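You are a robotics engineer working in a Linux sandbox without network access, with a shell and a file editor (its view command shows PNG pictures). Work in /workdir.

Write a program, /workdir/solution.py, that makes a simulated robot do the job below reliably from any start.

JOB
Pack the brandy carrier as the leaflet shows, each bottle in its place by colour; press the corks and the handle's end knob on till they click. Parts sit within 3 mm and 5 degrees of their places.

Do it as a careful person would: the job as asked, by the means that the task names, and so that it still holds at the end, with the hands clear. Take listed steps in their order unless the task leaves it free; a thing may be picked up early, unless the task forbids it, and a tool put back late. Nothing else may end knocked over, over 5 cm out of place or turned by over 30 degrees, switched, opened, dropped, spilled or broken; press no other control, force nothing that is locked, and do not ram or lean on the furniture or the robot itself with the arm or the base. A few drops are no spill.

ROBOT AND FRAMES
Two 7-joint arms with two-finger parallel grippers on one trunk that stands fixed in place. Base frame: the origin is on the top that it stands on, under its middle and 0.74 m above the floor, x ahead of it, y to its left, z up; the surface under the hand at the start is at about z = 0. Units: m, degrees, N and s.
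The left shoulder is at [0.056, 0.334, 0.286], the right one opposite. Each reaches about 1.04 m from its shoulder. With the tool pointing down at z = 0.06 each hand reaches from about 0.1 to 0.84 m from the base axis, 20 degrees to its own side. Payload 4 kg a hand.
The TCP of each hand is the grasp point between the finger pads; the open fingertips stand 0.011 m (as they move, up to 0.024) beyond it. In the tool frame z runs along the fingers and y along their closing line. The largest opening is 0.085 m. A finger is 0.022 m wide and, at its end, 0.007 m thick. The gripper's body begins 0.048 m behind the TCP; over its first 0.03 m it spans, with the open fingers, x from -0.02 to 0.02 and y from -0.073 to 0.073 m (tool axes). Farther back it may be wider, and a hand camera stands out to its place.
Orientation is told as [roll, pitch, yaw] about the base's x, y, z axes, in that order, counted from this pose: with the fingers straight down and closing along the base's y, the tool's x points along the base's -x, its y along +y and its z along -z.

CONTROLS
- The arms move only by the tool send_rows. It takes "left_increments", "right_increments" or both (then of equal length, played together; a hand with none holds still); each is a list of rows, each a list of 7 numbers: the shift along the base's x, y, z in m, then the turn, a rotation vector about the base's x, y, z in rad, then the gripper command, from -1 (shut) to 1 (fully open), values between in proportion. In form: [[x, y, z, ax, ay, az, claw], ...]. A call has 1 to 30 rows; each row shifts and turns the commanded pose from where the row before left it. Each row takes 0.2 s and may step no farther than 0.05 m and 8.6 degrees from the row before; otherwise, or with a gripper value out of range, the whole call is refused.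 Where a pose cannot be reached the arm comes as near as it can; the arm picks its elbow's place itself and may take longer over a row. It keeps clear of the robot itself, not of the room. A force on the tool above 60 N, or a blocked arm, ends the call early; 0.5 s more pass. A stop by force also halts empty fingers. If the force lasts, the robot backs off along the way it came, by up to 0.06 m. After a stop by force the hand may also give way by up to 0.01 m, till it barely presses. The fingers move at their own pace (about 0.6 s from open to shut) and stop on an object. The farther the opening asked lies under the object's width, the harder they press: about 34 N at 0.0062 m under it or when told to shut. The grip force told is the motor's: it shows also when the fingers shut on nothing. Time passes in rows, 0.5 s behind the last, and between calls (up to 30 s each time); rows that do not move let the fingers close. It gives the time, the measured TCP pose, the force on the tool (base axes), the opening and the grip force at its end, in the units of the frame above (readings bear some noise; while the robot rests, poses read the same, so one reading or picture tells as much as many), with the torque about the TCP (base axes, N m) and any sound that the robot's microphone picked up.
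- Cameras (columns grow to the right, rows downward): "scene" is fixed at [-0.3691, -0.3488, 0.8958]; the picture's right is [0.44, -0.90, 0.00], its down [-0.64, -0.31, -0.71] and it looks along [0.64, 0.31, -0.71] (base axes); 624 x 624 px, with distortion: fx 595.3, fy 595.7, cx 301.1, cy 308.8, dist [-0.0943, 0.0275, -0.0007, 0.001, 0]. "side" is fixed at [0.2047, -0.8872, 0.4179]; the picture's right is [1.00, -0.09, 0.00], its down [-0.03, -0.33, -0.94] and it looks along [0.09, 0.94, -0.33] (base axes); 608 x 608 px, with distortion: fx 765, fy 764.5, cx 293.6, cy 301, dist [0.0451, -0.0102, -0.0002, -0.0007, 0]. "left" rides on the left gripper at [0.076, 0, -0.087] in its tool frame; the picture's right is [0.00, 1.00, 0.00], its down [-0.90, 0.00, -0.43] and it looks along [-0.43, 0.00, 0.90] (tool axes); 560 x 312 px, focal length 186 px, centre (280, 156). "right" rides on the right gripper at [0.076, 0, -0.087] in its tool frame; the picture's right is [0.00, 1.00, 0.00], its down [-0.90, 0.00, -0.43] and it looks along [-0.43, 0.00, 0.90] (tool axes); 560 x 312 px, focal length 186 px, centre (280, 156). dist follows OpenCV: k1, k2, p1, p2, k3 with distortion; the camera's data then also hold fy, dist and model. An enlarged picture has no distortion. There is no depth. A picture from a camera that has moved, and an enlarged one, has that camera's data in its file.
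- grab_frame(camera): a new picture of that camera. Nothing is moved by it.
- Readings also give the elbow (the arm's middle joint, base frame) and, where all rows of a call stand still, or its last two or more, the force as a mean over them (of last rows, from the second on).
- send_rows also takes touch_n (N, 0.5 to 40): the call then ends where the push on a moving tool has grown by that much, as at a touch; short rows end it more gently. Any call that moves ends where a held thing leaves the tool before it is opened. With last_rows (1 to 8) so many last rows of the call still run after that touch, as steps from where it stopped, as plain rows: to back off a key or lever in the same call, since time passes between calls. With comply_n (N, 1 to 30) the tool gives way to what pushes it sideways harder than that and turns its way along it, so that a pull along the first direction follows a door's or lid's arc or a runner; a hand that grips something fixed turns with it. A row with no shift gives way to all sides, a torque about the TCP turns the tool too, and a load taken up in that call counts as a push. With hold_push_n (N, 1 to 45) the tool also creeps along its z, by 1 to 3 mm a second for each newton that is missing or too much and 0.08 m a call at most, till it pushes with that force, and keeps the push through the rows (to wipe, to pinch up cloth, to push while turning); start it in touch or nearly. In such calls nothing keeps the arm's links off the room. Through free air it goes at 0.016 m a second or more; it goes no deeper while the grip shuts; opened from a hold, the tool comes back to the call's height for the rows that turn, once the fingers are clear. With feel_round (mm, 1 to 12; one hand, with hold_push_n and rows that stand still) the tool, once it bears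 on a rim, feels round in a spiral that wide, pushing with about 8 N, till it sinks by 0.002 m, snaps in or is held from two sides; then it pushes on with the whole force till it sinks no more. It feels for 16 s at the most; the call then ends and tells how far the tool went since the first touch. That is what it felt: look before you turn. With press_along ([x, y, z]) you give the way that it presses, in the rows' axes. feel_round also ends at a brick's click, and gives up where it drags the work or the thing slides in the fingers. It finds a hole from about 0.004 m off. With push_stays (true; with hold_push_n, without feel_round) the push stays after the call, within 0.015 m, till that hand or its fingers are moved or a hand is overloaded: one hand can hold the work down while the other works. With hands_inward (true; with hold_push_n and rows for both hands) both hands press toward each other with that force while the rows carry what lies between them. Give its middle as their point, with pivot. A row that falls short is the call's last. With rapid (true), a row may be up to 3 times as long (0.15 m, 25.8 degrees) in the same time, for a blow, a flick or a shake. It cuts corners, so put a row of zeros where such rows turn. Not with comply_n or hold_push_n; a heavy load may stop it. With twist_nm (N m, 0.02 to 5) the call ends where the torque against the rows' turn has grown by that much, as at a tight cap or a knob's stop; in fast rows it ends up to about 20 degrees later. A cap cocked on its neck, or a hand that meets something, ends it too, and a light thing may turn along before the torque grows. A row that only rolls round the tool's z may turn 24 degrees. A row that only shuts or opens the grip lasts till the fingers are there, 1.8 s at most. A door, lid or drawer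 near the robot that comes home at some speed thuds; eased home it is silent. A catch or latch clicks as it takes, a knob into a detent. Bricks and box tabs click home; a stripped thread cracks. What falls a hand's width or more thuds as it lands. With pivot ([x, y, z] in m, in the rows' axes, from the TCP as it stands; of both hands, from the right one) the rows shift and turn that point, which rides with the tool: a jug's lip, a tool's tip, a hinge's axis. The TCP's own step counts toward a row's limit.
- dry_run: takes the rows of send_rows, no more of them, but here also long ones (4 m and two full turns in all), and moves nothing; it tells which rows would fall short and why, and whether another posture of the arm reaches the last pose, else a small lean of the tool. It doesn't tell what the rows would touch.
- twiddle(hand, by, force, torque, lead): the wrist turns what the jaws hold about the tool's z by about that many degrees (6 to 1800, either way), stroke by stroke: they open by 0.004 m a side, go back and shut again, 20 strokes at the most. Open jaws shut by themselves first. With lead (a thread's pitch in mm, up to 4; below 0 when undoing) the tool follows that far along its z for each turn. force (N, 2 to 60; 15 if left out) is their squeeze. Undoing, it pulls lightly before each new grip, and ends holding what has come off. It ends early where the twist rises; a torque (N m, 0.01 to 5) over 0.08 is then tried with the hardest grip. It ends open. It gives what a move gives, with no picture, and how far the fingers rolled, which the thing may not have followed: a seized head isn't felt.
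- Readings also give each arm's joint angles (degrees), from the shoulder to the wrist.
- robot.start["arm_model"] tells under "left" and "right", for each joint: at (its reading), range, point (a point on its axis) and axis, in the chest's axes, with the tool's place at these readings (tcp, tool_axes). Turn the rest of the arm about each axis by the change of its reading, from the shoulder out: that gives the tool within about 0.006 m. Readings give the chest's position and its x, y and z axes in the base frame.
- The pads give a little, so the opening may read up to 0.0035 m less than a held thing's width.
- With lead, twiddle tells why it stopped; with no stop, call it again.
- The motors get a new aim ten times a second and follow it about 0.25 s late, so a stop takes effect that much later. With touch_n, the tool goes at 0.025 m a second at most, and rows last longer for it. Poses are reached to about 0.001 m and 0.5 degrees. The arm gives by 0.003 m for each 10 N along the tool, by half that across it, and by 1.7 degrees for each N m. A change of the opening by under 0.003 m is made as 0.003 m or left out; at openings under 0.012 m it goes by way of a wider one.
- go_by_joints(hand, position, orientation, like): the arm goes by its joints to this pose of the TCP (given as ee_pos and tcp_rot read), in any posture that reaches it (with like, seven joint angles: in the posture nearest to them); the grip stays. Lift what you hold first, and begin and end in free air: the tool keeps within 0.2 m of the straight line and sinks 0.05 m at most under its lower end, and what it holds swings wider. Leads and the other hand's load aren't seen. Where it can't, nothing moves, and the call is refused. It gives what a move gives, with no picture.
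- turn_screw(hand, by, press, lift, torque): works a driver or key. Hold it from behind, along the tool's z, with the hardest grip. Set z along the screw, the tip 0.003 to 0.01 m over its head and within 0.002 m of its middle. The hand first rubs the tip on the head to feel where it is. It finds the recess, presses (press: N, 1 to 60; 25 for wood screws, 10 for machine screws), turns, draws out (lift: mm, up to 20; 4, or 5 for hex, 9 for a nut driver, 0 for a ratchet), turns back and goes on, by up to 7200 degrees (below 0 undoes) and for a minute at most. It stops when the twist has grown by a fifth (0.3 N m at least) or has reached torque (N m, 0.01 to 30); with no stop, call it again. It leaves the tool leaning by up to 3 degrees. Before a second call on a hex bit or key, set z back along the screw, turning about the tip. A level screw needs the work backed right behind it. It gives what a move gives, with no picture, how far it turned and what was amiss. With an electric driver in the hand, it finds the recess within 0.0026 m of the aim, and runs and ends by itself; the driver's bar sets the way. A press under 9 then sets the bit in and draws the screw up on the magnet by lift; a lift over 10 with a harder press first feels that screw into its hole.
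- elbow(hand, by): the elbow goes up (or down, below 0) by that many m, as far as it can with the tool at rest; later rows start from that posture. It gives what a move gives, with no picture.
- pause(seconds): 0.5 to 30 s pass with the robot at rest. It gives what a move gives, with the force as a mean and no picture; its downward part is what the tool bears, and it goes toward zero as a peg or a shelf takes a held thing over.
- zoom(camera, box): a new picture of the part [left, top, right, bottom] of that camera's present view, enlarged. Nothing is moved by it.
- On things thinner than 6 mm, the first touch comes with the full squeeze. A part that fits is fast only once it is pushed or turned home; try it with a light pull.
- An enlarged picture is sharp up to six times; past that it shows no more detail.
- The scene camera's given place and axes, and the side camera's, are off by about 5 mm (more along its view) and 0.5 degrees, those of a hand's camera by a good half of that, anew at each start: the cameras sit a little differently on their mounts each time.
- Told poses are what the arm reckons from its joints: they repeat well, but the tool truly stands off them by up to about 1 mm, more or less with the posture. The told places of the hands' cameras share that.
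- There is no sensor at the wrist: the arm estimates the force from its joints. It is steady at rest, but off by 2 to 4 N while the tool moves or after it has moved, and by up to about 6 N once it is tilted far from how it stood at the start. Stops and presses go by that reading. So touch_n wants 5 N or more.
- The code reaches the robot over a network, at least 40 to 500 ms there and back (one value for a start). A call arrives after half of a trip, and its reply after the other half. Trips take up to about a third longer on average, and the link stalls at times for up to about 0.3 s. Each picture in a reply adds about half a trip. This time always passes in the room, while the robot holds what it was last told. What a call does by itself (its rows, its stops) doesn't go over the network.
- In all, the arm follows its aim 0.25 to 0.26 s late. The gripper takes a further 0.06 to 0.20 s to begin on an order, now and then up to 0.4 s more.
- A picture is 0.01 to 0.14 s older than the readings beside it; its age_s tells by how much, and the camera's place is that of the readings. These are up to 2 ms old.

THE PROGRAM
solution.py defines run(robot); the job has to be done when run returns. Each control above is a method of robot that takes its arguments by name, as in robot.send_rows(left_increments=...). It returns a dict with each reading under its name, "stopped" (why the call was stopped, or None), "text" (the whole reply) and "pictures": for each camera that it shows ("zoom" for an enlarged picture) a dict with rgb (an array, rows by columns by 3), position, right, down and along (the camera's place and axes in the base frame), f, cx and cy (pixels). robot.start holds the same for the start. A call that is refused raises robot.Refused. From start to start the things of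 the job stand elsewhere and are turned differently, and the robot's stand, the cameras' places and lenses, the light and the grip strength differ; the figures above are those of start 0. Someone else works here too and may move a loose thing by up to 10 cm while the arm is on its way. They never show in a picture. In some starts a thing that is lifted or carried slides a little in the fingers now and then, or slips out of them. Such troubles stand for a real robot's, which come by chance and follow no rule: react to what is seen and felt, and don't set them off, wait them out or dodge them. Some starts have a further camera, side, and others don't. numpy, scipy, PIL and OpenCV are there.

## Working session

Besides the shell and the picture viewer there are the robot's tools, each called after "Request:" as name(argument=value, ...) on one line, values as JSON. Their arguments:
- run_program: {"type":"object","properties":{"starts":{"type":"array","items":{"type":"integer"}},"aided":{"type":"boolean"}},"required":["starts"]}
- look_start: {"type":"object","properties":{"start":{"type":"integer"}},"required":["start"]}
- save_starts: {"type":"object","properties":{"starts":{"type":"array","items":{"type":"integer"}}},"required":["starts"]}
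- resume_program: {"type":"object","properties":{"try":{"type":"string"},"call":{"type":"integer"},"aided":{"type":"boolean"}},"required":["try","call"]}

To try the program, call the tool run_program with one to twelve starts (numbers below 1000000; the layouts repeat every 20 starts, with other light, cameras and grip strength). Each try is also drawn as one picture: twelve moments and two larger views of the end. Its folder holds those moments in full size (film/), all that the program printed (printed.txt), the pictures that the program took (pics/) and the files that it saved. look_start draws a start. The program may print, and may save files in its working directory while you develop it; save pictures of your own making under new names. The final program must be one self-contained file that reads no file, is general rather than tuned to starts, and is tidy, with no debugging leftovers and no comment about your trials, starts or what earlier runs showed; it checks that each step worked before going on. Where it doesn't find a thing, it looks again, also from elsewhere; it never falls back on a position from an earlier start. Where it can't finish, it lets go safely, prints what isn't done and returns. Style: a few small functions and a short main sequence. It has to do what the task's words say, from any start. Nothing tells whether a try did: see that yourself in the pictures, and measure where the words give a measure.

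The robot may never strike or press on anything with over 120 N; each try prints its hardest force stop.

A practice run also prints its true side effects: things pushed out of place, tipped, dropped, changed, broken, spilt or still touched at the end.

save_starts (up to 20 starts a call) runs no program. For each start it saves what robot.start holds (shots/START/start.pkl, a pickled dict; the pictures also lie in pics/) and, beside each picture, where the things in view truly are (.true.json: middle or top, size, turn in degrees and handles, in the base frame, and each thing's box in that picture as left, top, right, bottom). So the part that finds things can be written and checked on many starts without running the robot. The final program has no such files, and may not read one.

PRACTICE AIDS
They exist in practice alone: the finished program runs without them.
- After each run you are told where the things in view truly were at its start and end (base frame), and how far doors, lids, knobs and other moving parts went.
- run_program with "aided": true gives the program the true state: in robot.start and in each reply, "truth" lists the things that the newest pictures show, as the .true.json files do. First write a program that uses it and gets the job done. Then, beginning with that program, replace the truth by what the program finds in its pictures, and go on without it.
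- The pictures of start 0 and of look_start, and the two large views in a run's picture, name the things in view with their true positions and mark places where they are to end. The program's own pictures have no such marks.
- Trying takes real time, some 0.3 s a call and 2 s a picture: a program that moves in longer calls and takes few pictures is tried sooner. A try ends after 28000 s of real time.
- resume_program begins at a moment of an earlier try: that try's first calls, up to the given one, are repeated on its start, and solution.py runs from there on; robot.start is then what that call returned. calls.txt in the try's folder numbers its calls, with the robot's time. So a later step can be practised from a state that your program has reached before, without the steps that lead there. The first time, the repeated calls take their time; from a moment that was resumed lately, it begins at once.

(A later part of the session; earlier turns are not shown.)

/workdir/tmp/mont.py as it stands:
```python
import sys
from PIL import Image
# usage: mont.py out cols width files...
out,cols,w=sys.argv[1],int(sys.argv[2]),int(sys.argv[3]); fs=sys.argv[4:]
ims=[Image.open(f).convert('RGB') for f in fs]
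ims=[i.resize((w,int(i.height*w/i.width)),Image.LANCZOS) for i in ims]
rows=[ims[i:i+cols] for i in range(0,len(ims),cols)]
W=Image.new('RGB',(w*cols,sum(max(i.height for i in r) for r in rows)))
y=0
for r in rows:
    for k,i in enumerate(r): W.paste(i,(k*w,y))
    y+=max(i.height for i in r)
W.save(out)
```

Request:
run_program(starts=[0,2,3,4], aided=true)

```text
start 0: the program ran to its end; ended at 234 s after 91 calls; force stops 0; side effects: carrier cherry is still touched; picture: runs/010_start0/film.png
truly, at the start (base frame, m): bottle carrier middle [0.213, 0.096, 0.085], turned -72.0 degrees; divider card middle [0.32, -0.075, 0.029], turned 0.0 degrees; divider card middle [0.32, -0.125, 0.029], turned 0.0 degrees; plum brandy bottle middle [0.33, 0.452, 0.059], turned -128.0 degrees; quince brandy bottle middle [0.243, 0.439, 0.059], turned 46.0 degrees; sage brandy bottle middle [0.101, 0.204, 0.059], turned 18.0 degrees; cherry liqueur bottle middle [0.347, 0.353, 0.059], turned -63.0 degrees; walnut liqueur bottle middle [0.393, 0.147, 0.059], turned -49.0 degrees; fig brandy bottle middle [0.183, 0.306, 0.059], turned -41.0 degrees; handle rod middle [0.401, -0.2, 0.026], turned 0.0 degrees; cork middle [0.062, 0.08, 0.013], turned 35.0 degrees; cork middle [0.272, -0.03, 0.013], turned -87.0 degrees; cork middle [0.377, -0.368, 0.013], turned 68.0 degrees; cork middle [0.396, 0.058, 0.013], turned -163.0 degrees; cork middle [0.257, -0.235, 0.013], turned -28.0 degrees; cork middle [0.066, -0.065, 0.013], turned 93.0 degrees
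truly, at the end (base frame, m): bottle carrier middle [0.521, 0.019, 0.085], turned -90.0 degrees; divider card middle [0.521, -0.003, 0.033], turned 179.0 degrees; divider card middle [0.522, 0.041, 0.033], turned 179.0 degrees; plum brandy bottle middle [0.33, 0.452, 0.059], turned -128.0 degrees; quince brandy bottle middle [0.243, 0.439, 0.059], turned 46.0 degrees; sage brandy bottle middle [0.101, 0.204, 0.059], turned 18.0 degrees; cherry liqueur bottle middle [0.276, 0.501, 0.32], turned -25.0 degrees; walnut liqueur bottle middle [0.393, 0.147, 0.059], turned -49.0 degrees; fig brandy bottle middle [0.183, 0.306, 0.059], turned -41.0 degrees; handle rod middle [0.401, -0.2, 0.026], turned 0.0 degrees; cork middle [0.062, 0.08, 0.013], turned 35.0 degrees; cork middle [0.272, -0.03, 0.013], turned -87.0 degrees; cork middle [0.377, -0.368, 0.013], turned 68.0 degrees; cork middle [0.396, 0.058, 0.013], turned -163.0 degrees; cork middle [0.257, -0.235, 0.013], turned -28.0 degrees; cork middle [0.066, -0.065, 0.013], turned 93.0 degrees
the left hand has no clear way
Skipped red bottle still holding

start 2: the program ran to its end; ended at 203 s after 69 calls; force stops 0; side effects: carrier card is still touched; picture: runs/010_start2/film.png
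truly, at the start (base frame, m): bottle carrier middle [0.379, 0.031, 0.085], turned -92.0 degrees; divider card middle [0.42, -0.125, 0.029], turned 0.0 degrees; divider card middle [0.42, -0.175, 0.029], turned 0.0 degrees; plum brandy bottle middle [0.431, 0.362, 0.059], turned 115.0 degrees; quince brandy bottle middle [0.288, 0.35, 0.059], turned 172.0 degrees; sage brandy bottle middle [0.305, 0.203, 0.059], turned 36.0 degrees; cherry liqueur bottle middle [0.34, 0.285, 0.059], turned -75.0 degrees; walnut liqueur bottle middle [0.444, 0.195, 0.059], turned 112.0 degrees; fig brandy bottle middle [0.173, 0.273, 0.059], turned -71.0 degrees; handle rod middle [0.501, -0.25, 0.026], turned 0.0 degrees; cork middle [0.638, -0.167, 0.013], turned -155.0 degrees; cork middle [0.134, -0.212, 0.013], turned 26.0 degrees; cork middle [0.499, -0.021, 0.013], turned -110.0 degrees; cork middle [0.192, -0.218, 0.013], turned -26.0 degrees; cork middle [0.331, -0.277, 0.013], turned -113.0 degrees; cork middle [0.221, 0.093, 0.013], turned 17.0 degrees
truly, at the end (base frame, m): bottle carrier middle [0.361, 0.04, 0.085], turned -90.0 degrees; divider card middle [0.42, -0.125, 0.029], turned 0.0 degrees; divider card middle [0.256, -0.488, 0.34], turned -40.0 degrees; plum brandy bottle middle [0.431, 0.362, 0.059], turned 115.0 degrees; quince brandy bottle middle [0.288, 0.35, 0.059], turned 172.0 degrees; sage brandy bottle middle [0.305, 0.203, 0.059], turned 36.0 degrees; cherry liqueur bottle middle [0.34, 0.285, 0.059], turned -75.0 degrees; walnut liqueur bottle middle [0.444, 0.195, 0.059], turned 112.0 degrees; fig brandy bottle middle [0.173, 0.273, 0.059], turned -71.0 degrees; handle rod middle [0.501, -0.25, 0.026], turned 0.0 degrees; cork middle [0.638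, -0.167, 0.013], turned -155.0 degrees; cork middle [0.134, -0.212, 0.013], turned 26.0 degrees; cork middle [0.499, -0.021, 0.013], turned -110.0 degrees; cork middle [0.192, -0.218, 0.013], turned -26.0 degrees; cork middle [0.331, -0.277, 0.013], turned -113.0 degrees; cork middle [0.221, 0.093, 0.013], turned 17.0 degrees
the card stuck 49 mm short of its seat
Skipped card still holding

start 3: the program ran to its end; ended at 225 s after 82 calls; force stops 0; side effects: carrier card is still touched; picture: runs/010_start3/film.png
truly, at the start (base frame, m): bottle carrier middle [0.329, 0.155, 0.085], turned -155.0 degrees; divider card middle [0.42, -0.025, 0.029], turned 0.0 degrees; divider card middle [0.42, -0.075, 0.029], turned 0.0 degrees; plum brandy bottle middle [0.323, 0.603, 0.059], turned -24.0 degrees; quince brandy bottle middle [0.137, 0.416, 0.059], turned -145.0 degrees; sage brandy bottle middle [0.244, 0.335, 0.059], turned 12.0 degrees; cherry liqueur bottle middle [0.414, 0.466, 0.059], turned -15.0 degrees; walnut liqueur bottle middle [0.434, 0.272, 0.059], turned -11.0 degrees; fig brandy bottle middle [0.426, 0.372, 0.059], turned -36.0 degrees; handle rod middle [0.501, -0.15, 0.026], turned 0.0 degrees; cork middle [0.302, -0.216, 0.013], turned 44.0 degrees; cork middle [0.346, -0.143, 0.013], turned -164.0 degrees; cork middle [0.493, 0.094, 0.013], turned -153.0 degrees; cork middle [0.408, -0.211, 0.013], turned 120.0 degrees; cork middle [0.143, 0.04, 0.013], turned 135.0 degrees; cork middle [0.12, -0.151, 0.013], turned 126.0 degrees
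truly, at the end (base frame, m): bottle carrier middle [0.341, 0.142, 0.085], turned -89.0 degrees; divider card middle [0.255, 0.486, 0.34], turned 40.0 degrees; divider card middle [0.341, 0.164, 0.033], turned 180.0 degrees; plum brandy bottle middle [0.323, 0.603, 0.059], turned -24.0 degrees; quince brandy bottle middle [0.137, 0.416, 0.059], turned -145.0 degrees; sage brandy bottle middle [0.244, 0.335, 0.059], turned 12.0 degrees; cherry liqueur bottle middle [0.414, 0.466, 0.059], turned -15.0 degrees; walnut liqueur bottle middle [0.434, 0.272, 0.059], turned -11.0 degrees; fig brandy bottle middle [0.426, 0.372, 0.059], turned -36.0 degrees; handle rod middle [0.501, -0.15, 0.026], turned 0.0 degrees; cork middle [0.302, -0.216, 0.013], turned 44.0 degrees; cork middle [0.346, -0.143, 0.013], turned -164.0 degrees; cork middle [0.493, 0.094, 0.013], turned -153.0 degrees; cork middle [0.408, -0.211, 0.013], turned 120.0 degrees; cork middle [0.143, 0.04, 0.013], turned 135.0 degrees; cork middle [0.12, -0.151, 0.013], turned 126.0 degrees
the card stuck 3 mm short of its seat
Skipped card still holding

start 4: the program ran to its end; ended at 987 s after 426 calls; force stops 0; side effects: none; picture: runs/010_start4/film.png
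truly, at the start (base frame, m): bottle carrier middle [0.287, 0.117, 0.085], turned 75.0 degrees; divider card middle [0.42, -0.075, 0.029], turned 0.0 degrees; divider card middle [0.42, -0.125, 0.029], turned 0.0 degrees; plum brandy bottle middle [0.455, 0.439, 0.059], turned -137.0 degrees; quince brandy bottle middle [0.208, 0.362, 0.059], turned -132.0 degrees; sage brandy bottle middle [0.217, 0.281, 0.059], turned -82.0 degrees; cherry liqueur bottle middle [0.505, 0.255, 0.059], turned -106.0 degrees; walnut liqueur bottle middle [0.525, 0.352, 0.059], turned -156.0 degrees; fig brandy bottle middle [0.304, 0.268, 0.059], turned -79.0 degrees; handle rod middle [0.501, -0.2, 0.026], turned 0.0 degrees; cork middle [0.163, -0.042, 0.013], turned -98.0 degrees; cork middle [0.252, -0.237, 0.013], turned 26.0 degrees; cork middle [0.162, -0.197, 0.013], turned 44.0 degrees; cork middle [0.383, -0.243, 0.013], turned 144.0 degrees; cork middle [0.435, 0.068, 0.013], turned -18.0 degrees; cork middle [0.345, -0.041, 0.013], turned -85.0 degrees
truly, at the end (base frame, m): bottle carrier middle [0.321, 0.119, 0.085], turned -90.0 degrees; divider card middle [0.32, 0.097, 0.033], turned -4.0 degrees; divider card middle [0.419, -0.125, 0.029], turned 0.0 degrees; plum brandy bottle middle [0.299, 0.164, 0.067], turned 118.0 degrees; quince brandy bottle middle [0.297, 0.12, 0.067], turned 69.0 degrees; sage brandy bottle middle [0.298, 0.075, 0.067], turned 36.0 degrees; cherry liqueur bottle middle [0.342, 0.163, 0.067], turned -99.0 degrees; walnut liqueur bottle middle [0.344, 0.121, 0.067], turned 158.0 degrees; fig brandy bottle middle [0.342, 0.075, 0.067], turned -12.0 degrees; handle rod middle [0.321, 0.116, 0.151], turned 0.0 degrees; cork middle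 [0.116, 0.001, 0.013], turned -147.0 degrees; cork middle [0.299, 0.065, 0.133], turned 4.0 degrees; cork middle [0.299, 0.164, 0.126], turned -78.0 degrees; cork middle [0.344, 0.119, 0.132], turned -146.0 degrees; cork middle [0.338, 0.066, 0.133], turned -28.0 degrees; cork middle [0.322, 0.174, 0.102], turned -94.0 degrees
the left hand stopped on its way: stopped in row 4 (left hand): the held thing left the tool; the commanded pose is now the measured one
the card is not where it was
Skipped card the card is not where it was
the fingers missed the knob
the left hand stopped on its way: stopped in row 2 (left hand): the held thing left the tool; the commanded pose is now the measured one
Skipped knob the knob is not where it was
```

```bash
cd /workdir/runs; head -40 010_start4/log.txt | cut -c1-400 | sed -n 2,32p; echo; echo == 0; tail -12 010_start0/log.txt | cut -c1-200; echo == 2; tail -22 010_start2/log.txt | cut -c1-200;  echo == 3; tail -16 010_start3/log.txt | cut -c1-200
```

```text
['stopped', 'text', 'time', 'left_ee_pos', 'left_tcp_rot', 'left_force', 'left_ft_torque', 'left_grip_width', 'left_grip_force', 'left_joint angles', 'left_elbow', 'right_ee_pos', 'right_tcp_rot', 'right_force', 'right_ft_torque', 'right_grip_width', 'right_grip_force', 'right_joint angles', 'right_elbow', "left joints allow a turn about the tool's z of", 'chest position', 'chest axes', 'truth', '
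left_ee_pos: [0.4571, 0.2936, 0.3797]
left_tcp_rot: [0.1, -0.1, 0.0]
left_force: [-0.1, -0.3, -1.8]
left_ft_torque: [-0.08, -0.18, -0.03]
left_grip_width: 0.0851
left_grip_force: 0.0
left_joint angles: [-28.0, 16.4, -46.0, 78.9, 11.9, 89.5, 163.1]
left_elbow: [0.1581, 0.3899, 0.6909]
right_ee_pos: [0.5357, -0.0911, 0.2895]
right_tcp_rot: [0.0, 0.0, 0.0]
right_force: [0.0, 0.1, 0.0]
right_ft_torque: [0.01, 0.02, 0.0]
right_grip_width: 0.0851
right_grip_force: 0.1
right_joint angles: [11.2, 34.8, -29.7, 65.8, 16.5, 83.4, 141.7]
right_elbow: [0.294, -0.29, 0.633]
left joints allow a turn about the tool's z of: [50.0, -350.0]
chest position: [-0.0, -0.0, 0.2858]
chest axes: [[1.0, 0.0, 0.0], [0.0, 1.0, 0.0], [0.0, 0.0, 1.0]]
  1.0 l n1  -> [457.1 293.6 379.7] h180.0 t-0.1 err[-0.8  0.6 -0.3 -0.1 -0.1 -0. ] F[-0. -0. -2.] w85.1 g0 e-1  
  11.2 r n1  -> [535.6 -91.4 379.5] h180.0 t-0.1 err[-0.1 -0.3 -0.5  0.1 -0.1  0. ] F[ 1.  1. -0.] w85.1 g0 e60  
  20.8 l n5  -> [259.7 489.5 379.7] h40.3 t10.1 err[-0.3 -0.5 -0.3  0.1 -0.   0.3] F[ 1. -2. -1.] w85.1 g0 e2  
  25.8 l n21  -> [359.6 279.4 380.2] h0.1 t14.7 err[-0.4 -0.6  0.2 -0.2  0.3  0.1] F[-0.  1. -1.] w85.1 g0 e48  
  fit1 hand share 0.86 d[-0.88 -2.4  -1.33  0.18 -0.36  0.34] at [ -2.5   32.85 110.23] yaw -89.6 cpu 0.3
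  fit2 hand share 0.86 d[ 0. -0.  0.  0.  0. -0.] at [ -2.5   32.85 110.23] yaw -89.6 cpu 0.2
  31.2 l n21  -> [260.  491.2 380.3] h39.8 t10.0 err[ 0.   1.2  0.3  0.   0.  -0.2] F[ 3. -2. -1.] w85.1 g0 e10  
  32.8 r n5  -> [ 259.5 -489.4  380.1] h-39.9 t9.8 err[-0.5  0.6  0.1  0.4 -0.   0.1] F[2. 1. 2.] w85.1 g0 e6  
  37.9 r n22  -> [ 360.2 -280.7  379.3] h-0.2 t15.1 err[ 0.2 -0.7 -0.7 -0.2 -0.1 -0.2] F[2. 2. 1.] w85.1 g0 e48  
  fit3 hand share 0.86 d[ 0.    4.24  1.98 -0.28 -0.13 -0.02] at [  4.14  30.64 112.83] yaw -90.0 cpu 0.2
  fit4 hand share 0.86 d[-0.  0. -0. -0. -0.  0.] at [  4.15  30.64 112.83] yaw -90.0 cpu 0.2

== 0
  217.1 r n33  -> [ 259.7 -489.7  379.3] h-40.1 t9.9 err[-0.3  0.3 -0.7  0.4 -0.2 -0.1] F[-0. -0. -0.] w12.8 g0 e18  
take left red bottle 
  218.3 l n1  -> [259.5 489.8 380.3] h40.0 t10.3 err[-0.2 -0.1  0.2 -0.1  0.2  0. ] F[-1.  1.  0.] w45.2 g0 e60  
  223.1 l n16  -> [350.4 352.1 168.1] h-0.0 t-10.2 err[-0.3  0.1 -0.4  0.1  0.2 -0. ] F[-1. -1. -0.] w45.2 g0 e10  
  fit18 red bottle share 0.81 d[-1.28  2.4  -0.59  0.    0.    0.07] at [346.72 354.4   -0.59] yaw 0.1 cpu 0.1
  224.4 l n2  -> [350.2 353.9 169.1] h-0.0 t-9.8 err[ 0.7 -0.5  1.1 -0.3 -0.2 -0.1] F[ 0. -2. -1.] w45.2 g0 e9  
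  227.0 l n1 {'touch_n': 7} -> [348.2 353.4 122.1] h-0.0 t-10.2 err[-1.3 -1.  -0.9  0.1  0.2 -0.1] F[-1.  0.  0.] w45.2 g0 e12  
  228.2 l n1  -> [348.5 354.1 122.1] h0.5 t-10.3 err[0.3 0.7 0.  0.1 0.1 0.5] F[-1.  1.  0.] w20.3 g33 e13  
insert left red bottle 
TROUBLE in insert: the left hand has no clear way
TROUBLE in pack: the left hand has no clear way
  233.7 l n16  -> [260.6 489.8 380.2] h39.7 t10.4 err[ 0.6 -0.2  0.2  0.3 -0.2 -0.3] F[-1. -2. -4.] w20.3 g34 e60  
== 2
take right card 
  161.2 r n1  -> [ 260.4 -490.6  379.7] h-39.8 t10.2 err[ 0.2  0.  -0.3 -0.   0.1  0.1] F[-0.  0.  1.] w27.6 g0 e47  
  168.1 r n23  -> [ 445.3 -175.9  104.3] h0.0 t-25.1 err[-0.7  0.1  0.4  0.2  0.1  0. ] F[-0.  1.  0.] w27.6 g0 e14  
  fit8 card share 0.92 d[-1.19  1.24  0.61  0.    0.    0.09] at [ 417.81 -174.76    4.61] yaw 0.1 cpu 0.1
  169.8 r n2  -> [ 444.8 -174.5  104.5] h0.0 t-25.0 err[ 0.   0.3 -0.   0.2  0.  -0.1] F[-1.  1.  0.] w27.6 g0 e14  
  172.4 r n1 {'touch_n': 7} -> [ 445.1 -174.6   59.3] h-0.0 t-24.8 err[ 0.3  0.2 -0.2 -0.2 -0.2 -0.1] F[-1.  2.  1.] w27.6 g0 e14  
  173.8 r n1  -> [ 445.1 -174.6   59.6] h-0.0 t-24.8 err[0.  0.  0.3 0.  0.  0. ] F[-1.  2.  1.] w2.8 g26 e14  
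insert right card 
  178.3 r n13  -> [386.8  62.6 239. ] h-0.2 t-24.5 err[ 0.3 -0.1  0.   0.3  0.2  0.1] F[ 0.  2. -1.] w2.8 g25 e19  
  fit9 carrier share 0.61 d[ 0.56 -1.39  1.01  0.    0.    0.29] at [359.83  39.2    0.82] yaw -89.9 cpu 0.3
  fit10 card share 0.86 d[-0.02 -0.09 -0.59  0.07 -1.64  0.21] at [358.49  62.52 185.13] yaw -0.4 cpu 0.1
  180.2 r n1  -> [384.6  61.9 239.2] h0.6 t-22.7 err[-0.2 -0.4 -0.3 -0.1  0.   0.3] F[0. 1. 0.] w2.8 g26 e19  
  185.8 r n1 {'touch_n': 7} -> [386.2  62.  119.3] h0.1 t-22.8 err[ 0.3 -0.  -0.2 -0.1  0.1 -0.2] F[-0.  1. -0.] w2.8 g26 e21  
  fit11 carrier share 0.61 d[-0.46  0.54  0.01 -0.    0.   -0.23] at [360.37  39.66   0.83] yaw -90.1 cpu 0.5
  fit12 card share 0.72 d[ 0.02  0.13  0.07 -0.12  0.56 -0.32] at [360.3   61.92  64.45] yaw 0.3 cpu 0.2
  188.6 r n1  -> [386.6  62.4 119.6] h-0.4 t-23.0 err[ 0.2 -0.1 -0.   0.2 -0.2 -0. ] F[-1.  0. -1.] w2.8 g26 e22  
  190.8 r n1 {'touch_n': 7} -> [387.  63. 113.] h-0.4 t-23.0 err[ 0.1  0.6 53.4  0.3 -0.2 -0. ] F[-0.  2.  1.] w2.8 g26 e22 stopped in row 7: the force on the tool changed by as mu 
TROUBLE in insert: the card stuck 49 mm short of its seat
TROUBLE in pack: the card stuck 49 mm short of its seat
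  192.2 l n1  -> [261.  489.7 379.6] h40.1 t9.8 err[-0.3 -0.3 -0.4  0.   0.1  0.1] F[1. 0. 1.] w49.7 g0 e50  
  193.1 l n1  -> [261.  489.7 379.6] h40.1 t9.8 err[0. 0. 0. 0. 0. 0.] F[1. 0. 1.] w49.7 g0 e50  
  202.4 r n31  -> [ 259.9 -490.1  379.9] h-40.2 t9.9 err[-0.1 -0.1 -0.1 -0.2  0.3 -0.2] F[ 0. -1.  1.] w2.8 g26 e58  
== 3
  193.2 l n2  -> [446.9 -24.6 103.8] h0.0 t-25.0 err[ 0.1 -0.  -0.3 -0.1  0.   0.1] F[ 0. -1. -1.] w26.7 g0 e2  
  195.7 l n1 {'touch_n': 7} -> [446.7 -24.7  59. ] h0.0 t-25.1 err[-0.1 -0.1 -0.1  0.   0.1  0.1] F[ 1.  0. -0.] w26.7 g0 e2  
  196.9 l n1  -> [446.8 -24.7  58.9] h0.0 t-24.8 err[ 0.1  0.  -0.1  0.4 -0.3  0. ] F[ 1.  0. -0.] w2.7 g37 e2  
insert left card 
  200.6 l n10  -> [366.4 119.1 238.8] h0.5 t-24.7 err[ 0.2  0.2  0.5 -0.3  0.1 -0. ] F[ 1. -1. -1.] w2.7 g36 e2  
  fit14 carrier share 0.75 d[-0.42  0.02  0.14  0.   -0.   -0.06] at [339.93 140.06  -0.47] yaw -89.7 cpu 0.4
  fit15 card share 0.94 d[ 0.02 -0.17 -1.57 -0.05 -0.77 -0.01] at [339.89 117.93 185.93] yaw 0.4 cpu 0.1
  202.2 l n1  -> [366.2 118.9 237. ] h0.4 t-23.6 err[ 0.6 -0.2 -0.1  0.2 -0.2 -0. ] F[ 1. -1. -0.] w2.7 g37 e2  
  207.6 l n1 {'touch_n': 7} -> [365.  119.  116.3] h0.3 t-24.0 err[-1.   0.7 -0.8 -0.1  0.2 -0.1] F[ 1. -1.  1.] w2.7 g36 e1  
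  fit16 carrier share 0.75 d[-0.73  0.13 -0.12  0.    0.    0.21] at [340.05 140.79  -0.6 ] yaw -89.5 cpu 0.6
  fit17 card share 0.83 d[ 0.58  0.5   0.21 -0.24 -0.9  -0.91] at [338.02 117.92  63.14] yaw 1.2 cpu 0.3
  210.0 l n1  -> [366.1 119.5 117.6] h-0.5 t-23.0 err[ 0.3 -0.   0.2 -0.   0.1 -0.2] F[ 0. -1. -0.] w2.7 g37 e2  
  216.9 l n1 {'touch_n': 7} -> [366.9 119.4  64.7] h-0.0 t-23.3 err[ 0.9  0.3  7.3 -0.   0.4  0.3] F[-0. -0.  1.] w2.7 g37 e1 stopped in row 3: the force on the tool changed by as mu 
TROUBLE in insert: the card stuck 3 mm short of its seat
TROUBLE in pack: the card stuck 3 mm short of its seat
  225.2 l n26  -> [259.1 489.3 379.7] h39.9 t10.0 err[-0.9 -0.7 -0.3  0.1  0.1 -0.1] F[-0. -0. -0.] w2.7 g36 e77  
```

View /workdir/runs/010_start4/film.png

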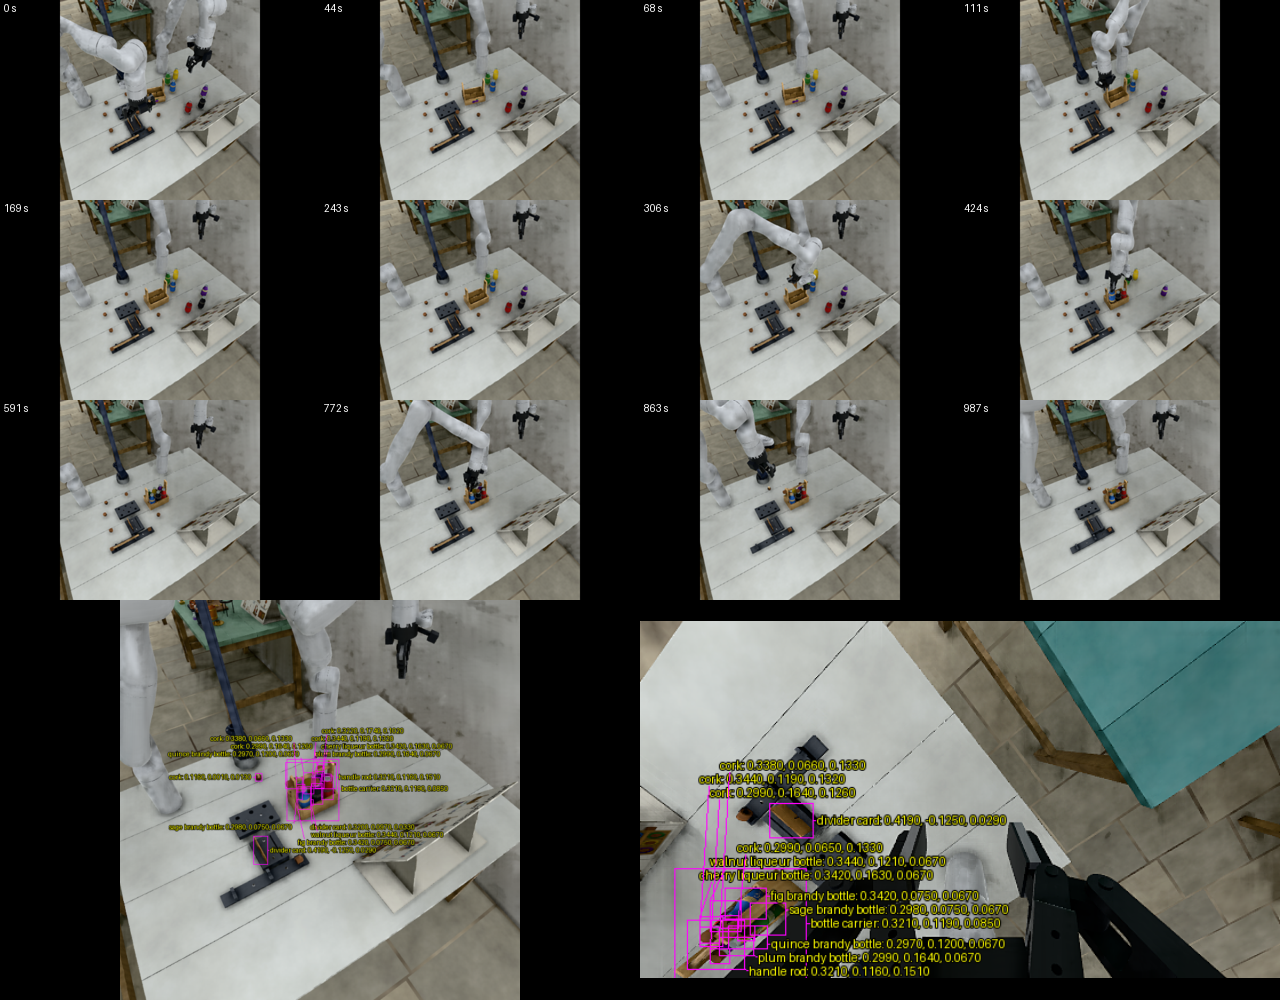

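```bash
cd /workdir/runs && for d in 010_start*; do stat -c '%y %n' $d/fit001.jpg $d/log.txt $d/film.png | cut -c12-19,36-; done; L=010_start4/log.txt; awk '/^pack card/{c++} c==1' $L | cut -c1-210 | grep -v "^  [0-9.]* [lr] n[0-9]\{2\} " | head -24; echo ....; awk "/^pack red bottle's cork/{c=1} /^pack purple bottle's cork/{c=0} c==1" $L | cut -c1-210 | grep -E "fit|touch|pack|plan "
```

```text
20:33:12 010_start0/fit001.jpg
20:38:30 010_start0/log.txt
00:00:00 010_start0/film.png
20:33:14 010_start2/fit001.jpg
20:37:07 010_start2/log.txt
00:00:00 010_start2/film.png
20:33:10 010_start3/fit001.jpg
20:38:00 010_start3/log.txt
00:00:00 010_start3/film.png
20:33:11 010_start4/fit001.jpg
20:57:39 010_start4/log.txt
00:00:00 010_start4/film.png
pack card
plan card  
  plan left pick [ 392. -124.   59.] h180.0 t-25.0 put [348.4 142.8  62.8] h-0.3 t-24.6 cpu 0.8
take left card 
  118.3 l n1  -> [319.8  50.1 210.7] h179.8 t0.1 err[ 0.  -0.1  0.   0.   0.   0. ] F[-0. -2. -2.] w26.8 g0 e120  
  fit8 card share 0.97 d[-0.35 -0.52  0.53  0.    0.   -0.19] at [ 418.65 -124.52    4.53] yaw -0.2 cpu 0.1
  123.0 l n2  -> [ 392.4 -124.5  105.1] h179.8 t-25.2 err[ 0.7 -0.1  0.6 -0.3 -0.2 -0. ] F[ 0. -0. -4.] w26.4 g0 e103  
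  125.6 l n1 {'touch_n': 7} -> [ 390.4 -124.1   58.4] h179.8 t-25.0 err[-1.3  0.3 -1.1  0.5 -0.  -0. ] F[-1. -1. -2.] w26.4 g0 e100  
  126.8 l n1  -> [ 390.4 -124.2   58.5] h179.8 t-25.0 err[ 0.  -0.1  0.1 -0.1  0.  -0. ] F[-1. -2. -2.] w2.9 g33 e100  
insert left card 
TROUBLE in insert: the left hand stopped on its way: stopped in row 4 (left hand): the held thing left the tool; the commanded pose is now the measured one
TROUBLE in pack: the left hand stopped on its way: stopped in row 4 (left hand): the held thing left the tool; the commanded pose is now the measured one
  129.2 l n1  -> [ 390.1 -124.9  162.2] h179.8 t-24.8 err[-0.2  0.  -0.3  0.2  0.1  0.1] F[ 0. -2. -3.] w50.4 g0 e103  
  130.2 l n1  -> [ 390.  -125.   210.8] h179.8 t-24.8 err[-0.1 -0.1  0.8 -0.2  0.  -0.1] F[ 0. -1. -2.] w50.4 g0 e100  
  131.3 r n1  -> [ 259.9 -490.2  379.3] h-39.9 t9.8 err[0.2 0.1 0.  0.  0.  0. ] F[2. 2. 1.] w49.9 g0 e45  
  132.3 r n1  -> [ 259.9 -490.2  379.3] h-39.9 t9.8 err[0. 0. 0. 0. 0. 0.] F[2. 2. 1.] w49.9 g0 e45  
look_round
  143.9 r n5  -> [ 260.1 -490.3  380.4] h-39.9 t9.8 err[ 0.1 -0.3  0.4  0.1  0.2  0.1] F[2. 2. 1.] w50.4 g0 e45  
  170.2 l n5  -> [260.5 490.  380.2] h40.0 t10.0 err[ 0.5 -0.   0.2  0.1  0.1  0. ] F[-1. -1. -2.] w50.4 g0 e28  
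take_stock  
  fit9 carrier share 0.58 d[-0.6   0.17  0.1   0.    0.    1.64] at [320.19 120.59   0.1 ] yaw -90.4 cpu 2.4
  stock [('carrier', [320.0, 121.0]), ('card', [418.0, -126.0]), ('card', [419.0, -74.0]), ('red bottle', [504.0, 252.0]), ('black bottle', [524.0, 348.0]), ('blue bottle', [304.0, 268.0]), ('purple bottle', [4
....
pack red bottle's cork
plan red bottle's cork  
  plan left pick [347.  -40.   36.2] h0.0 t-10.0 put [346.3 161.5 148. ] h-45.4 t-10.0 cpu 2.6
  fit48 red bottle's cork share 0.69 d[ 1.76 -0.39 -1.62  0.    0.   -0.02] at [345.76 -40.39  -1.62] yaw -0.0 cpu 0.1
  563.9 l n1 {'touch_n': 7} -> [348.7 -40.8  34.1] h0.1 t-10.1 err[-0.1 -0.4 -0.5 -0.3  0.1  0.1] F[-0. -0.  0.] w48.4 g0 e148  
  fit49 carrier share 0.79 d[-1.58 -0.7  -0.21  0.    0.   -0.02] at [320.68 120.36  -1.49] yaw -90.4 cpu 0.3
  fit50 red bottle's cork share 0.74 d[-4.28  0.12  4.84 -0.08  0.92  0.01] at [341.36 166.7  179.16] yaw -45.5 cpu 0.1
  573.6 l n1 {'touch_n': 7} -> [349.6 159.3 173.3] h-45.3 t-11.0 err[ 0.3  0.1 -0.  -0.1  0.1  0. ] F[-0. -0.  0.] w23.5 g39 e180  
  fit51 carrier share 0.73 d[-0.08 -0.08  0.39  0.    0.   -0.05] at [320.6  120.44  -1.1 ] yaw -90.5 cpu 0.3
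  fit52 red bottle share 0.76 d[-0.22  1.07  0.03  0.    0.    0.  ] at [344.53 165.47   6.93] yaw -90.5 cpu 0.2
  fit53 red bottle's cork share 0.72 d[ 0.55  0.01 -0.47 -0.03 -0.66  0.  ] at [343.88 165.35 133.95] yaw -45.5 cpu 0.2
  580.0 l n1 {'touch_n': 32} -> [348.9 159.3 144.8] h-45.5 t-10.5 err[-1.1 -0.9  8.1  0.2 -0.  -0.1] F[-8.  2. 22.] w23.1 g38 e181  
pack black bottle's cork
plan black bottle's cork  
  plan right pick [ 386.9 -239.2   36.2] h15.0 t-10.0 put [343.1 123.3 148.1] h89.5 t-10.0 cpu 0.8
  fit54 black bottle's cork share 0.73 d[-0.95 -2.45 -0.74  0.    0.    0.02] at [ 383.05 -242.45   -0.74] yaw 0.0 cpu 0.1
  603.0 r n1 {'touch_n': 7} -> [ 385.5 -241.7   35. ] h14.9 t-10.1 err[-0.5 -0.  -0.5  0.1  0.1 -0.1] F[ 2. -1.  1.] w48.0 g0 e79  
  fit55 carrier share 0.74 d[ 1.23 -0.19  1.03  0.    0.    0.22] at [320.4  119.21  -0.07] yaw -90.2 cpu 0.3
  fit56 black bottle's cork share 0.84 d[-3.27  0.18  2.83  0.02 -0.34 -0.01] at [343.31 116.59 180.04] yaw 74.4 cpu 0.1
  613.9 r n1 {'touch_n': 7} -> [342.9 125.5 173.8] h90.2 t-9.5 err[ 0.3  0.   0.7  0.3 -0.1  0.2] F[2. 0. 2.] w23.5 g39 e25  
  fit57 carrier share 0.66 d[ 0.14 -0.09  0.52  0.    0.   -0.08] at [320.3  119.07   0.45] yaw -90.3 cpu 0.4
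  fit58 black bottle share 0.70 d[-0.19  0.91  0.03  0.    0.    0.  ] at [343.71 119.13   8.48] yaw -90.3 cpu 0.2
  fit59 black bottle's cork share 0.68 d[-0.01  0.03 -0.19  0.05  0.3  -0.01] at [342.99 119.51 135.76] yaw 74.9 cpu 0.2
  620.4 r n1 {'touch_n': 32} -> [344.3 126.  151.6] h89.7 t-9.6 err[ 0.7  0.1 14.8  0.5 -0.  -0.2] F[-0. -5. 24.] w23.5 g39 e26  
pack blue bottle's cork
plan blue bottle's cork  
  plan left pick [438.9  67.2  36.2] h-15.0 t-10.0 put [344.7  76.1 149.7] h44.7 t-10.0 cpu 1.6
  fit60 blue bottle's cork share 0.75 d[-0.02  1.06 -1.76  0.    0.   -0.04] at [435.98  69.06  -1.76] yaw -0.0 cpu 0.1
  649.5 l n1 {'touch_n': 7} -> [438.6  67.9  35.2] h-15.3 t-10.2 err[-0.3 -0.4  0.7 -0.1  0.2 -0.2] F[ 0. -1.  1.] w48.0 g0 e178  
  fit61 carrier share 0.78 d[-1.11  0.54 -1.45  0.    0.   -0.14] at [320.85 120.17  -1.  ] yaw -90.4 cpu 0.3
  fit62 blue bottle's cork share 0.80 d[-4.41  0.43  4.18  0.    1.37 -0.03] at [339.38  71.6  180.6 ] yaw 59.9 cpu 0.1
  658.8 l n1 {'touch_n': 7} -> [348.5  80.7 174.2] h44.2 t-11.4 err[-0.2  0.  -0.  -0.  -0.2 -0.1] F[-1.  0.  2.] w24.0 g39 e121  
  fit63 carrier share 0.71 d[0.01 0.01 0.07 0.   0.   0.08] at [320.86 120.16  -0.93] yaw -90.4 cpu 0.4
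  fit64 blue bottle share 0.70 d[0.71 0.09 0.1  0.   0.   0.  ] at [343.15  74.3    7.17] yaw -90.4 cpu 0.2
  fit65 blue bottle's cork share 0.76 d[ 0.45  0.03 -0.56  0.05 -0.38 -0.01] at [343.19  75.12 134.96] yaw 59.4 cpu 0.2
  665.4 l n1 {'touch_n': 32} -> [347.3  76.1 147.4] h44.4 t-11.1 err[-1.7 -3.4 10.1 -0.2 -0.3  0. ] F[-9. -3. 25.] w23.5 g39 e124  
```

```bash
cd /workdir/runs && L=010_start4/log.txt; awk "/^pack purple bottle's cork/{c=1} /^pack yellow bottle's cork/{c=0} c==1" $L | cut -c1-210 | grep -E "fit|touch|pack|plan " | tail -7; awk "/^pack rod/{c=1} c==1" $L | cut -c1-210 | grep -v "^  [0-9.]* [lr] n[0-9]\{2\} " | grep -v stock | head -52
```

```text
  fit67 carrier share 0.69 d[ 0.4   0.6  -0.13  0.    0.    0.09] at [321.46 119.76  -1.06] yaw -90.3 cpu 0.3
  fit68 purple bottle's cork share 0.75 d[-3.33 -0.36  4.2   0.29  1.54 -0.04] at [301.13 166.19 180.17] yaw -120.2 cpu 0.1
  692.4 l n1 {'touch_n': 7} -> [294.4 160.2 173.4] h224.9 t-11.9 err[-0.1 -0.1 -0.2  0.  -0.   0.2] F[ 1. -2. -1.] w23.5 g39 e317  
  fit69 carrier share 0.67 d[-0.34 -0.06  0.16  0.    0.   -0.09] at [321.4 120.1  -0.9] yaw -90.4 cpu 0.4
  fit70 purple bottle share 0.77 d[ 0.27  0.39 -0.    0.    0.   -0.  ] at [299.57 164.98   7.1 ] yaw -90.4 cpu 0.2
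  fit71 purple bottle's cork share 0.65 d[ 0.51 -0.01 -0.37  0.01 -0.81 -0.  ] at [299.07 165.27 134.01] yaw -120.1 cpu 0.2
  698.9 l n1 {'touch_n': 32} -> [297.  160.8 147.2] h224.6 t-11.5 err[ 1.1 -0.  10.4  0.2 -0.5 -0.1] F[-1.  1. 26.] w23.5 g39 e320  heard: snap
pack rod
plan rod  
  plan right pick [ 500.  -293.2   41.2] h-90.0 t-30.0 put [320.5  21.2 168.3] h269.9 t-30.0 cpu 0.1
take right rod 
  776.6 r n1  -> [297.3  80.8 179.1] h104.2 t-18.6 err[ 0.   0.  -0.2  0.   0.   0. ] F[ 1. -1. -0.] w46.0 g0 e5  
  fit84 rod share 0.94 d[ 1.31 -0.05  1.4  -0.    0.   -0.01] at [ 501.31 -289.55   27.4 ] yaw -0.0 cpu 0.1
  786.1 r n2  -> [ 501.6 -294.    88. ] h269.7 t-29.8 err[ 0.3 -0.7  0.4 -0.2 -0.1 -0.3] F[3. 0. 0.] w46.0 g0 e133  
  788.9 r n1 {'touch_n': 7} -> [ 501.5 -292.6   42.9] h-89.7 t-30.1 err[0.2 0.7 0.3 0.1 0.4 0.3] F[ 1.  0. -1.] w46.0 g0 e137  
  790.1 r n1  -> [ 501.3 -292.7   42.7] h-89.7 t-30.1 err[-0.2 -0.1 -0.2  0.   0.   0. ] F[ 1.  0. -1.] w21.6 g39 e137  
insert right rod 
  fit85 carrier share 0.72 d[-2.02  0.38  0.11  0.    0.   -0.06] at [321.08 121.5    1.17] yaw -90.2 cpu 0.2
  fit86 rod share 0.81 d[-0.06  0.06  0.34 -0.15 -0.15 -0.24] at [ 320.57 -145.73  195.97] yaw 0.1 cpu 0.1
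  795.2 r n1  -> [ 320.4 -147.1  211.2] h-90.0 t-30.0 err[ 0.1  0.3 -0.5  0.1 -0.1  0.2] F[ 3. -0. -0.] w21.6 g39 e28  
  797.6 r n1 {'touch_n': 7} -> [ 320.1 -147.5  169.1] h269.6 t-30.0 err[-0.2 -0.1  0.4  0.1 -0.1 -0.2] F[2. 1. 1.] w21.6 g39 e62  
  fit87 carrier share 0.53 d[-0.07  0.06  0.18  0.    0.    0.01] at [321.14 121.57   1.35] yaw -90.2 cpu 0.4
  fit88 rod share 0.84 d[-0.14  0.02  0.14 -0.01 -0.02 -0.  ] at [ 320.21 -143.65  153.31] yaw -0.4 cpu 0.2
  799.4 r n1  -> [ 320.4 -147.3  169.2] h269.6 t-30.0 err[-0.1  0.3  0.3  0.1 -0.1 -0.2] F[2. 1. 1.] w21.6 g38 e62  
  805.5 r n1 {'touch_n': 7} -> [321.   -7.4 169.1] h-89.8 t-29.9 err[ 0.1  0.2  0.2 -0.   0.   0.4] F[ 2.  0. -1.] w21.6 g38 e61  
  fit89 carrier share 0.81 d[ 1.26  0.04 -0.07  0.    0.   -0.03] at [321.18 120.31   1.28] yaw -90.2 cpu 0.4
  fit90 rod share 0.83 d[-0.2   0.03  0.21  0.01  0.01  0.03] at [320.78  -3.79 153.47] yaw 0.1 cpu 0.2
  807.3 r n1  -> [320.5  -8.9 169.2] h269.6 t-30.0 err[-0.4  0.2  0.2  0.1 -0.1 -0.2] F[ 2.  0. -1.] w21.6 g39 e60  
  811.5 r n1 {'touch_n': 7} -> [320.9  22.7 168.9] h-90.0 t-29.8 err[-0.1 -3.2 -0.1 -0.1  0.   0.2] F[ 3. -6.  0.] w21.6 g39 e66  
release right
  812.9 r n1  -> [321.   22.7 168.9] h-89.9 t-29.9 err[ 0.1  0.   0.   0.1 -0.1  0.1] F[ 4.  0. -1.] w32.3 g0 e66  
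  814.2 r n1  -> [320.7  24.4 213.9] h-89.9 t-29.9 err[-0.3  1.7  0.   0.   0.   0. ] F[ 2.  1. -0.] w32.3 g0 e55  
pack knob
plan knob  
  plan left pick [500. -33.  47.] h-90.0 t0.0 put [321.5 207.3 174.3] h269.8 t0.0 cpu 0.1
take left knob 
  823.1 l n1  -> [260.2 489.4 380.6] h40.0 t10.0 err[ 0.6  0.   0.8 -0.1  0.1 -0.1] F[-1. -1. -3.] w34.1 g0 e199  
  fit91 knob share 0.50 d[-0.9  -0.29 -0.5  -0.   -0.    0.15] at [499.1  -46.29  25.5 ] yaw 0.2 cpu 0.1
  833.4 l n2  -> [499.7 -33.3  91.4] h-89.7 t-0.1 err[ 0.7  0.  -0.1  0.1  0.1  0.1] F[-1. -0. -1.] w34.1 g0 e219  
  835.7 l n1 {'touch_n': 7} -> [498.2 -33.2  46.5] h269.8 t0.1 err[-0.8  0.1  0.  -0.1 -0.3 -0.4] F[-1. -0.  0.] w33.7 g0 e222  
  836.9 l n1  -> [501.  -33.1  55. ] h-90.0 t0.3 err[ 2.8  0.1  8.5 -0.2 -0.4  0.2] F[ 1.  2. 11.] w0.0 g29 e221  
TROUBLE in take: the fingers missed the knob
TROUBLE in pack: the fingers missed the knob
  838.5 l n1  -> [501.  -33.   54.7] h269.9 t0.3 err[ 0.   0.1 -0.3  0.   0.  -0.1] F[ 1. -1.  0.] w50.4 g0 e221  
  840.2 l n1  -> [498.5 -32.8 202.9] h-90.0 t0.1 err[-2.5  0.2 -7.1  0.2  0.4  0.1] F[-0.  0. -1.] w50.4 g0 e195  
  841.2 r n1  -> [ 259.7 -489.3  380. ] h-40.3 t10.0 err[ 0.2  0.3  0.6 -0.   0.1  0.1] F[ 1. -0.  1.] w50.4 g0 e189  
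  842.0 r n1  -> [ 259.7 -489.3  380. ] h-40.3 t10.0 err[0. 0. 0. 0. 0. 0.] F[ 1. -0.  1.] w50.4 g0 e189  
look_round
  851.6 r n5  -> [ 260.5 -489.8  380.1] h-39.9 t10.0 err[ 0.5  0.2  0.1 -0.1  0.1  0.1] F[ 1. -0.  1.] w50.4 g0 e189  
  877.9 l n5  -> [261.1 489.7 380.2] h39.7 t9.9 err[ 1.1 -0.3  0.2  0.1  0.2 -0.3] F[ 0. -0. -2.] w50.4 g0 e181  
  fit92 carrier share 0.57 d[3.26 0.9  0.21 0.   0.   1.75] at [320.79 120.72   0.21] yaw -90.3 cpu 2.1
pack knob
plan knob  
  plan left pick [499.1 -33.3  46.5] h-89.8 t-0.0 put [321.2 207.7 173.2] h269.7 t-0.0 cpu 0.1
take left knob 
  900.0 l n1  -> [479.6  60.7 379.9] h-10.5 t5.2 err[ 0.   0.   0.1 -0.  -0.  -0. ] F[-1. -1. -1.] w32.3 g0 e143  
  fit93 knob share 0.68 d[ 3.21 -0.95 -0.75  0.   -0.    0.96] at [502.31 -47.24  24.75] yaw 1.1 cpu 0.1
  906.2 l n2  -> [502.3 -34.   90.1] h-89.1 t0.1 err[ 0.3  0.3 -0.6 -0.1  0.1 -0.2] F[-2. -1.  2.] w32.3 g0 e117  
  908.6 l n1 {'touch_n': 7} -> [501.4 -33.6  46.1] h-88.6 t-0.0 err[-0.6  0.7  0.4 -0.   0.1  0.3] F[ 0. -1.  2.] w32.3 g0 e120  
```

```bash
cd /workdir/runs/010_start4
python3 ../../tmp/mont.py ../../tmp/m.png 3 620 fit048.jpg fit050.jpg fit091.jpg fit053.jpg fit093.jpg fit090.jpg; awk "/^pack knob/{c++} c==2" log.txt | cut -c1-210 | sed -n 11,18p
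```

```text
  910.8 l n31  -> [501.3 -34.  102.7] h-88.6 t-0.4 err[ 241.3 -524.  -277.3    5.6   11.7 -128.2] F[-0.  1. -2.] w0.0 g31 e116 stopped in row 2: the held thing left the tool; the comm 
TROUBLE in pack: the left hand stopped on its way: stopped in row 2 (left hand): the held thing left the tool; the commanded pose is now the measured one
  912.4 l n1  -> [501.5 -34.1 102.7] h-88.6 t-0.4 err[ 0.2 -0.1  0.   0.   0.   0. ] F[-0.  0. -2.] w50.8 g0 e116  
  914.0 l n1  -> [501.2 -33.4 210.5] h-88.6 t-0.3 err[-0.3  0.7  0.5 -0.1 -0.1 -0. ] F[-0. -1. -1.] w50.8 g0 e107  
  914.7 r n1  -> [ 259.2 -489.6  379.9] h-40.1 t10.1 err[0.1 0.  0.  0.  0.  0. ] F[3. 0. 0.] w50.4 g0 e231  
  915.5 r n1  -> [ 259.2 -489.6  379.9] h-40.1 t10.1 err[0. 0. 0. 0. 0. 0.] F[3. 0. 0.] w50.4 g0 e231  
look_round
  923.7 l n31  -> [259.6 489.6 379.7] h39.6 t10.1 err[-0.4 -0.4 -0.3  0.1 -0.  -0.4] F[ 0. -2. -3.] w50.8 g0 e191  
```

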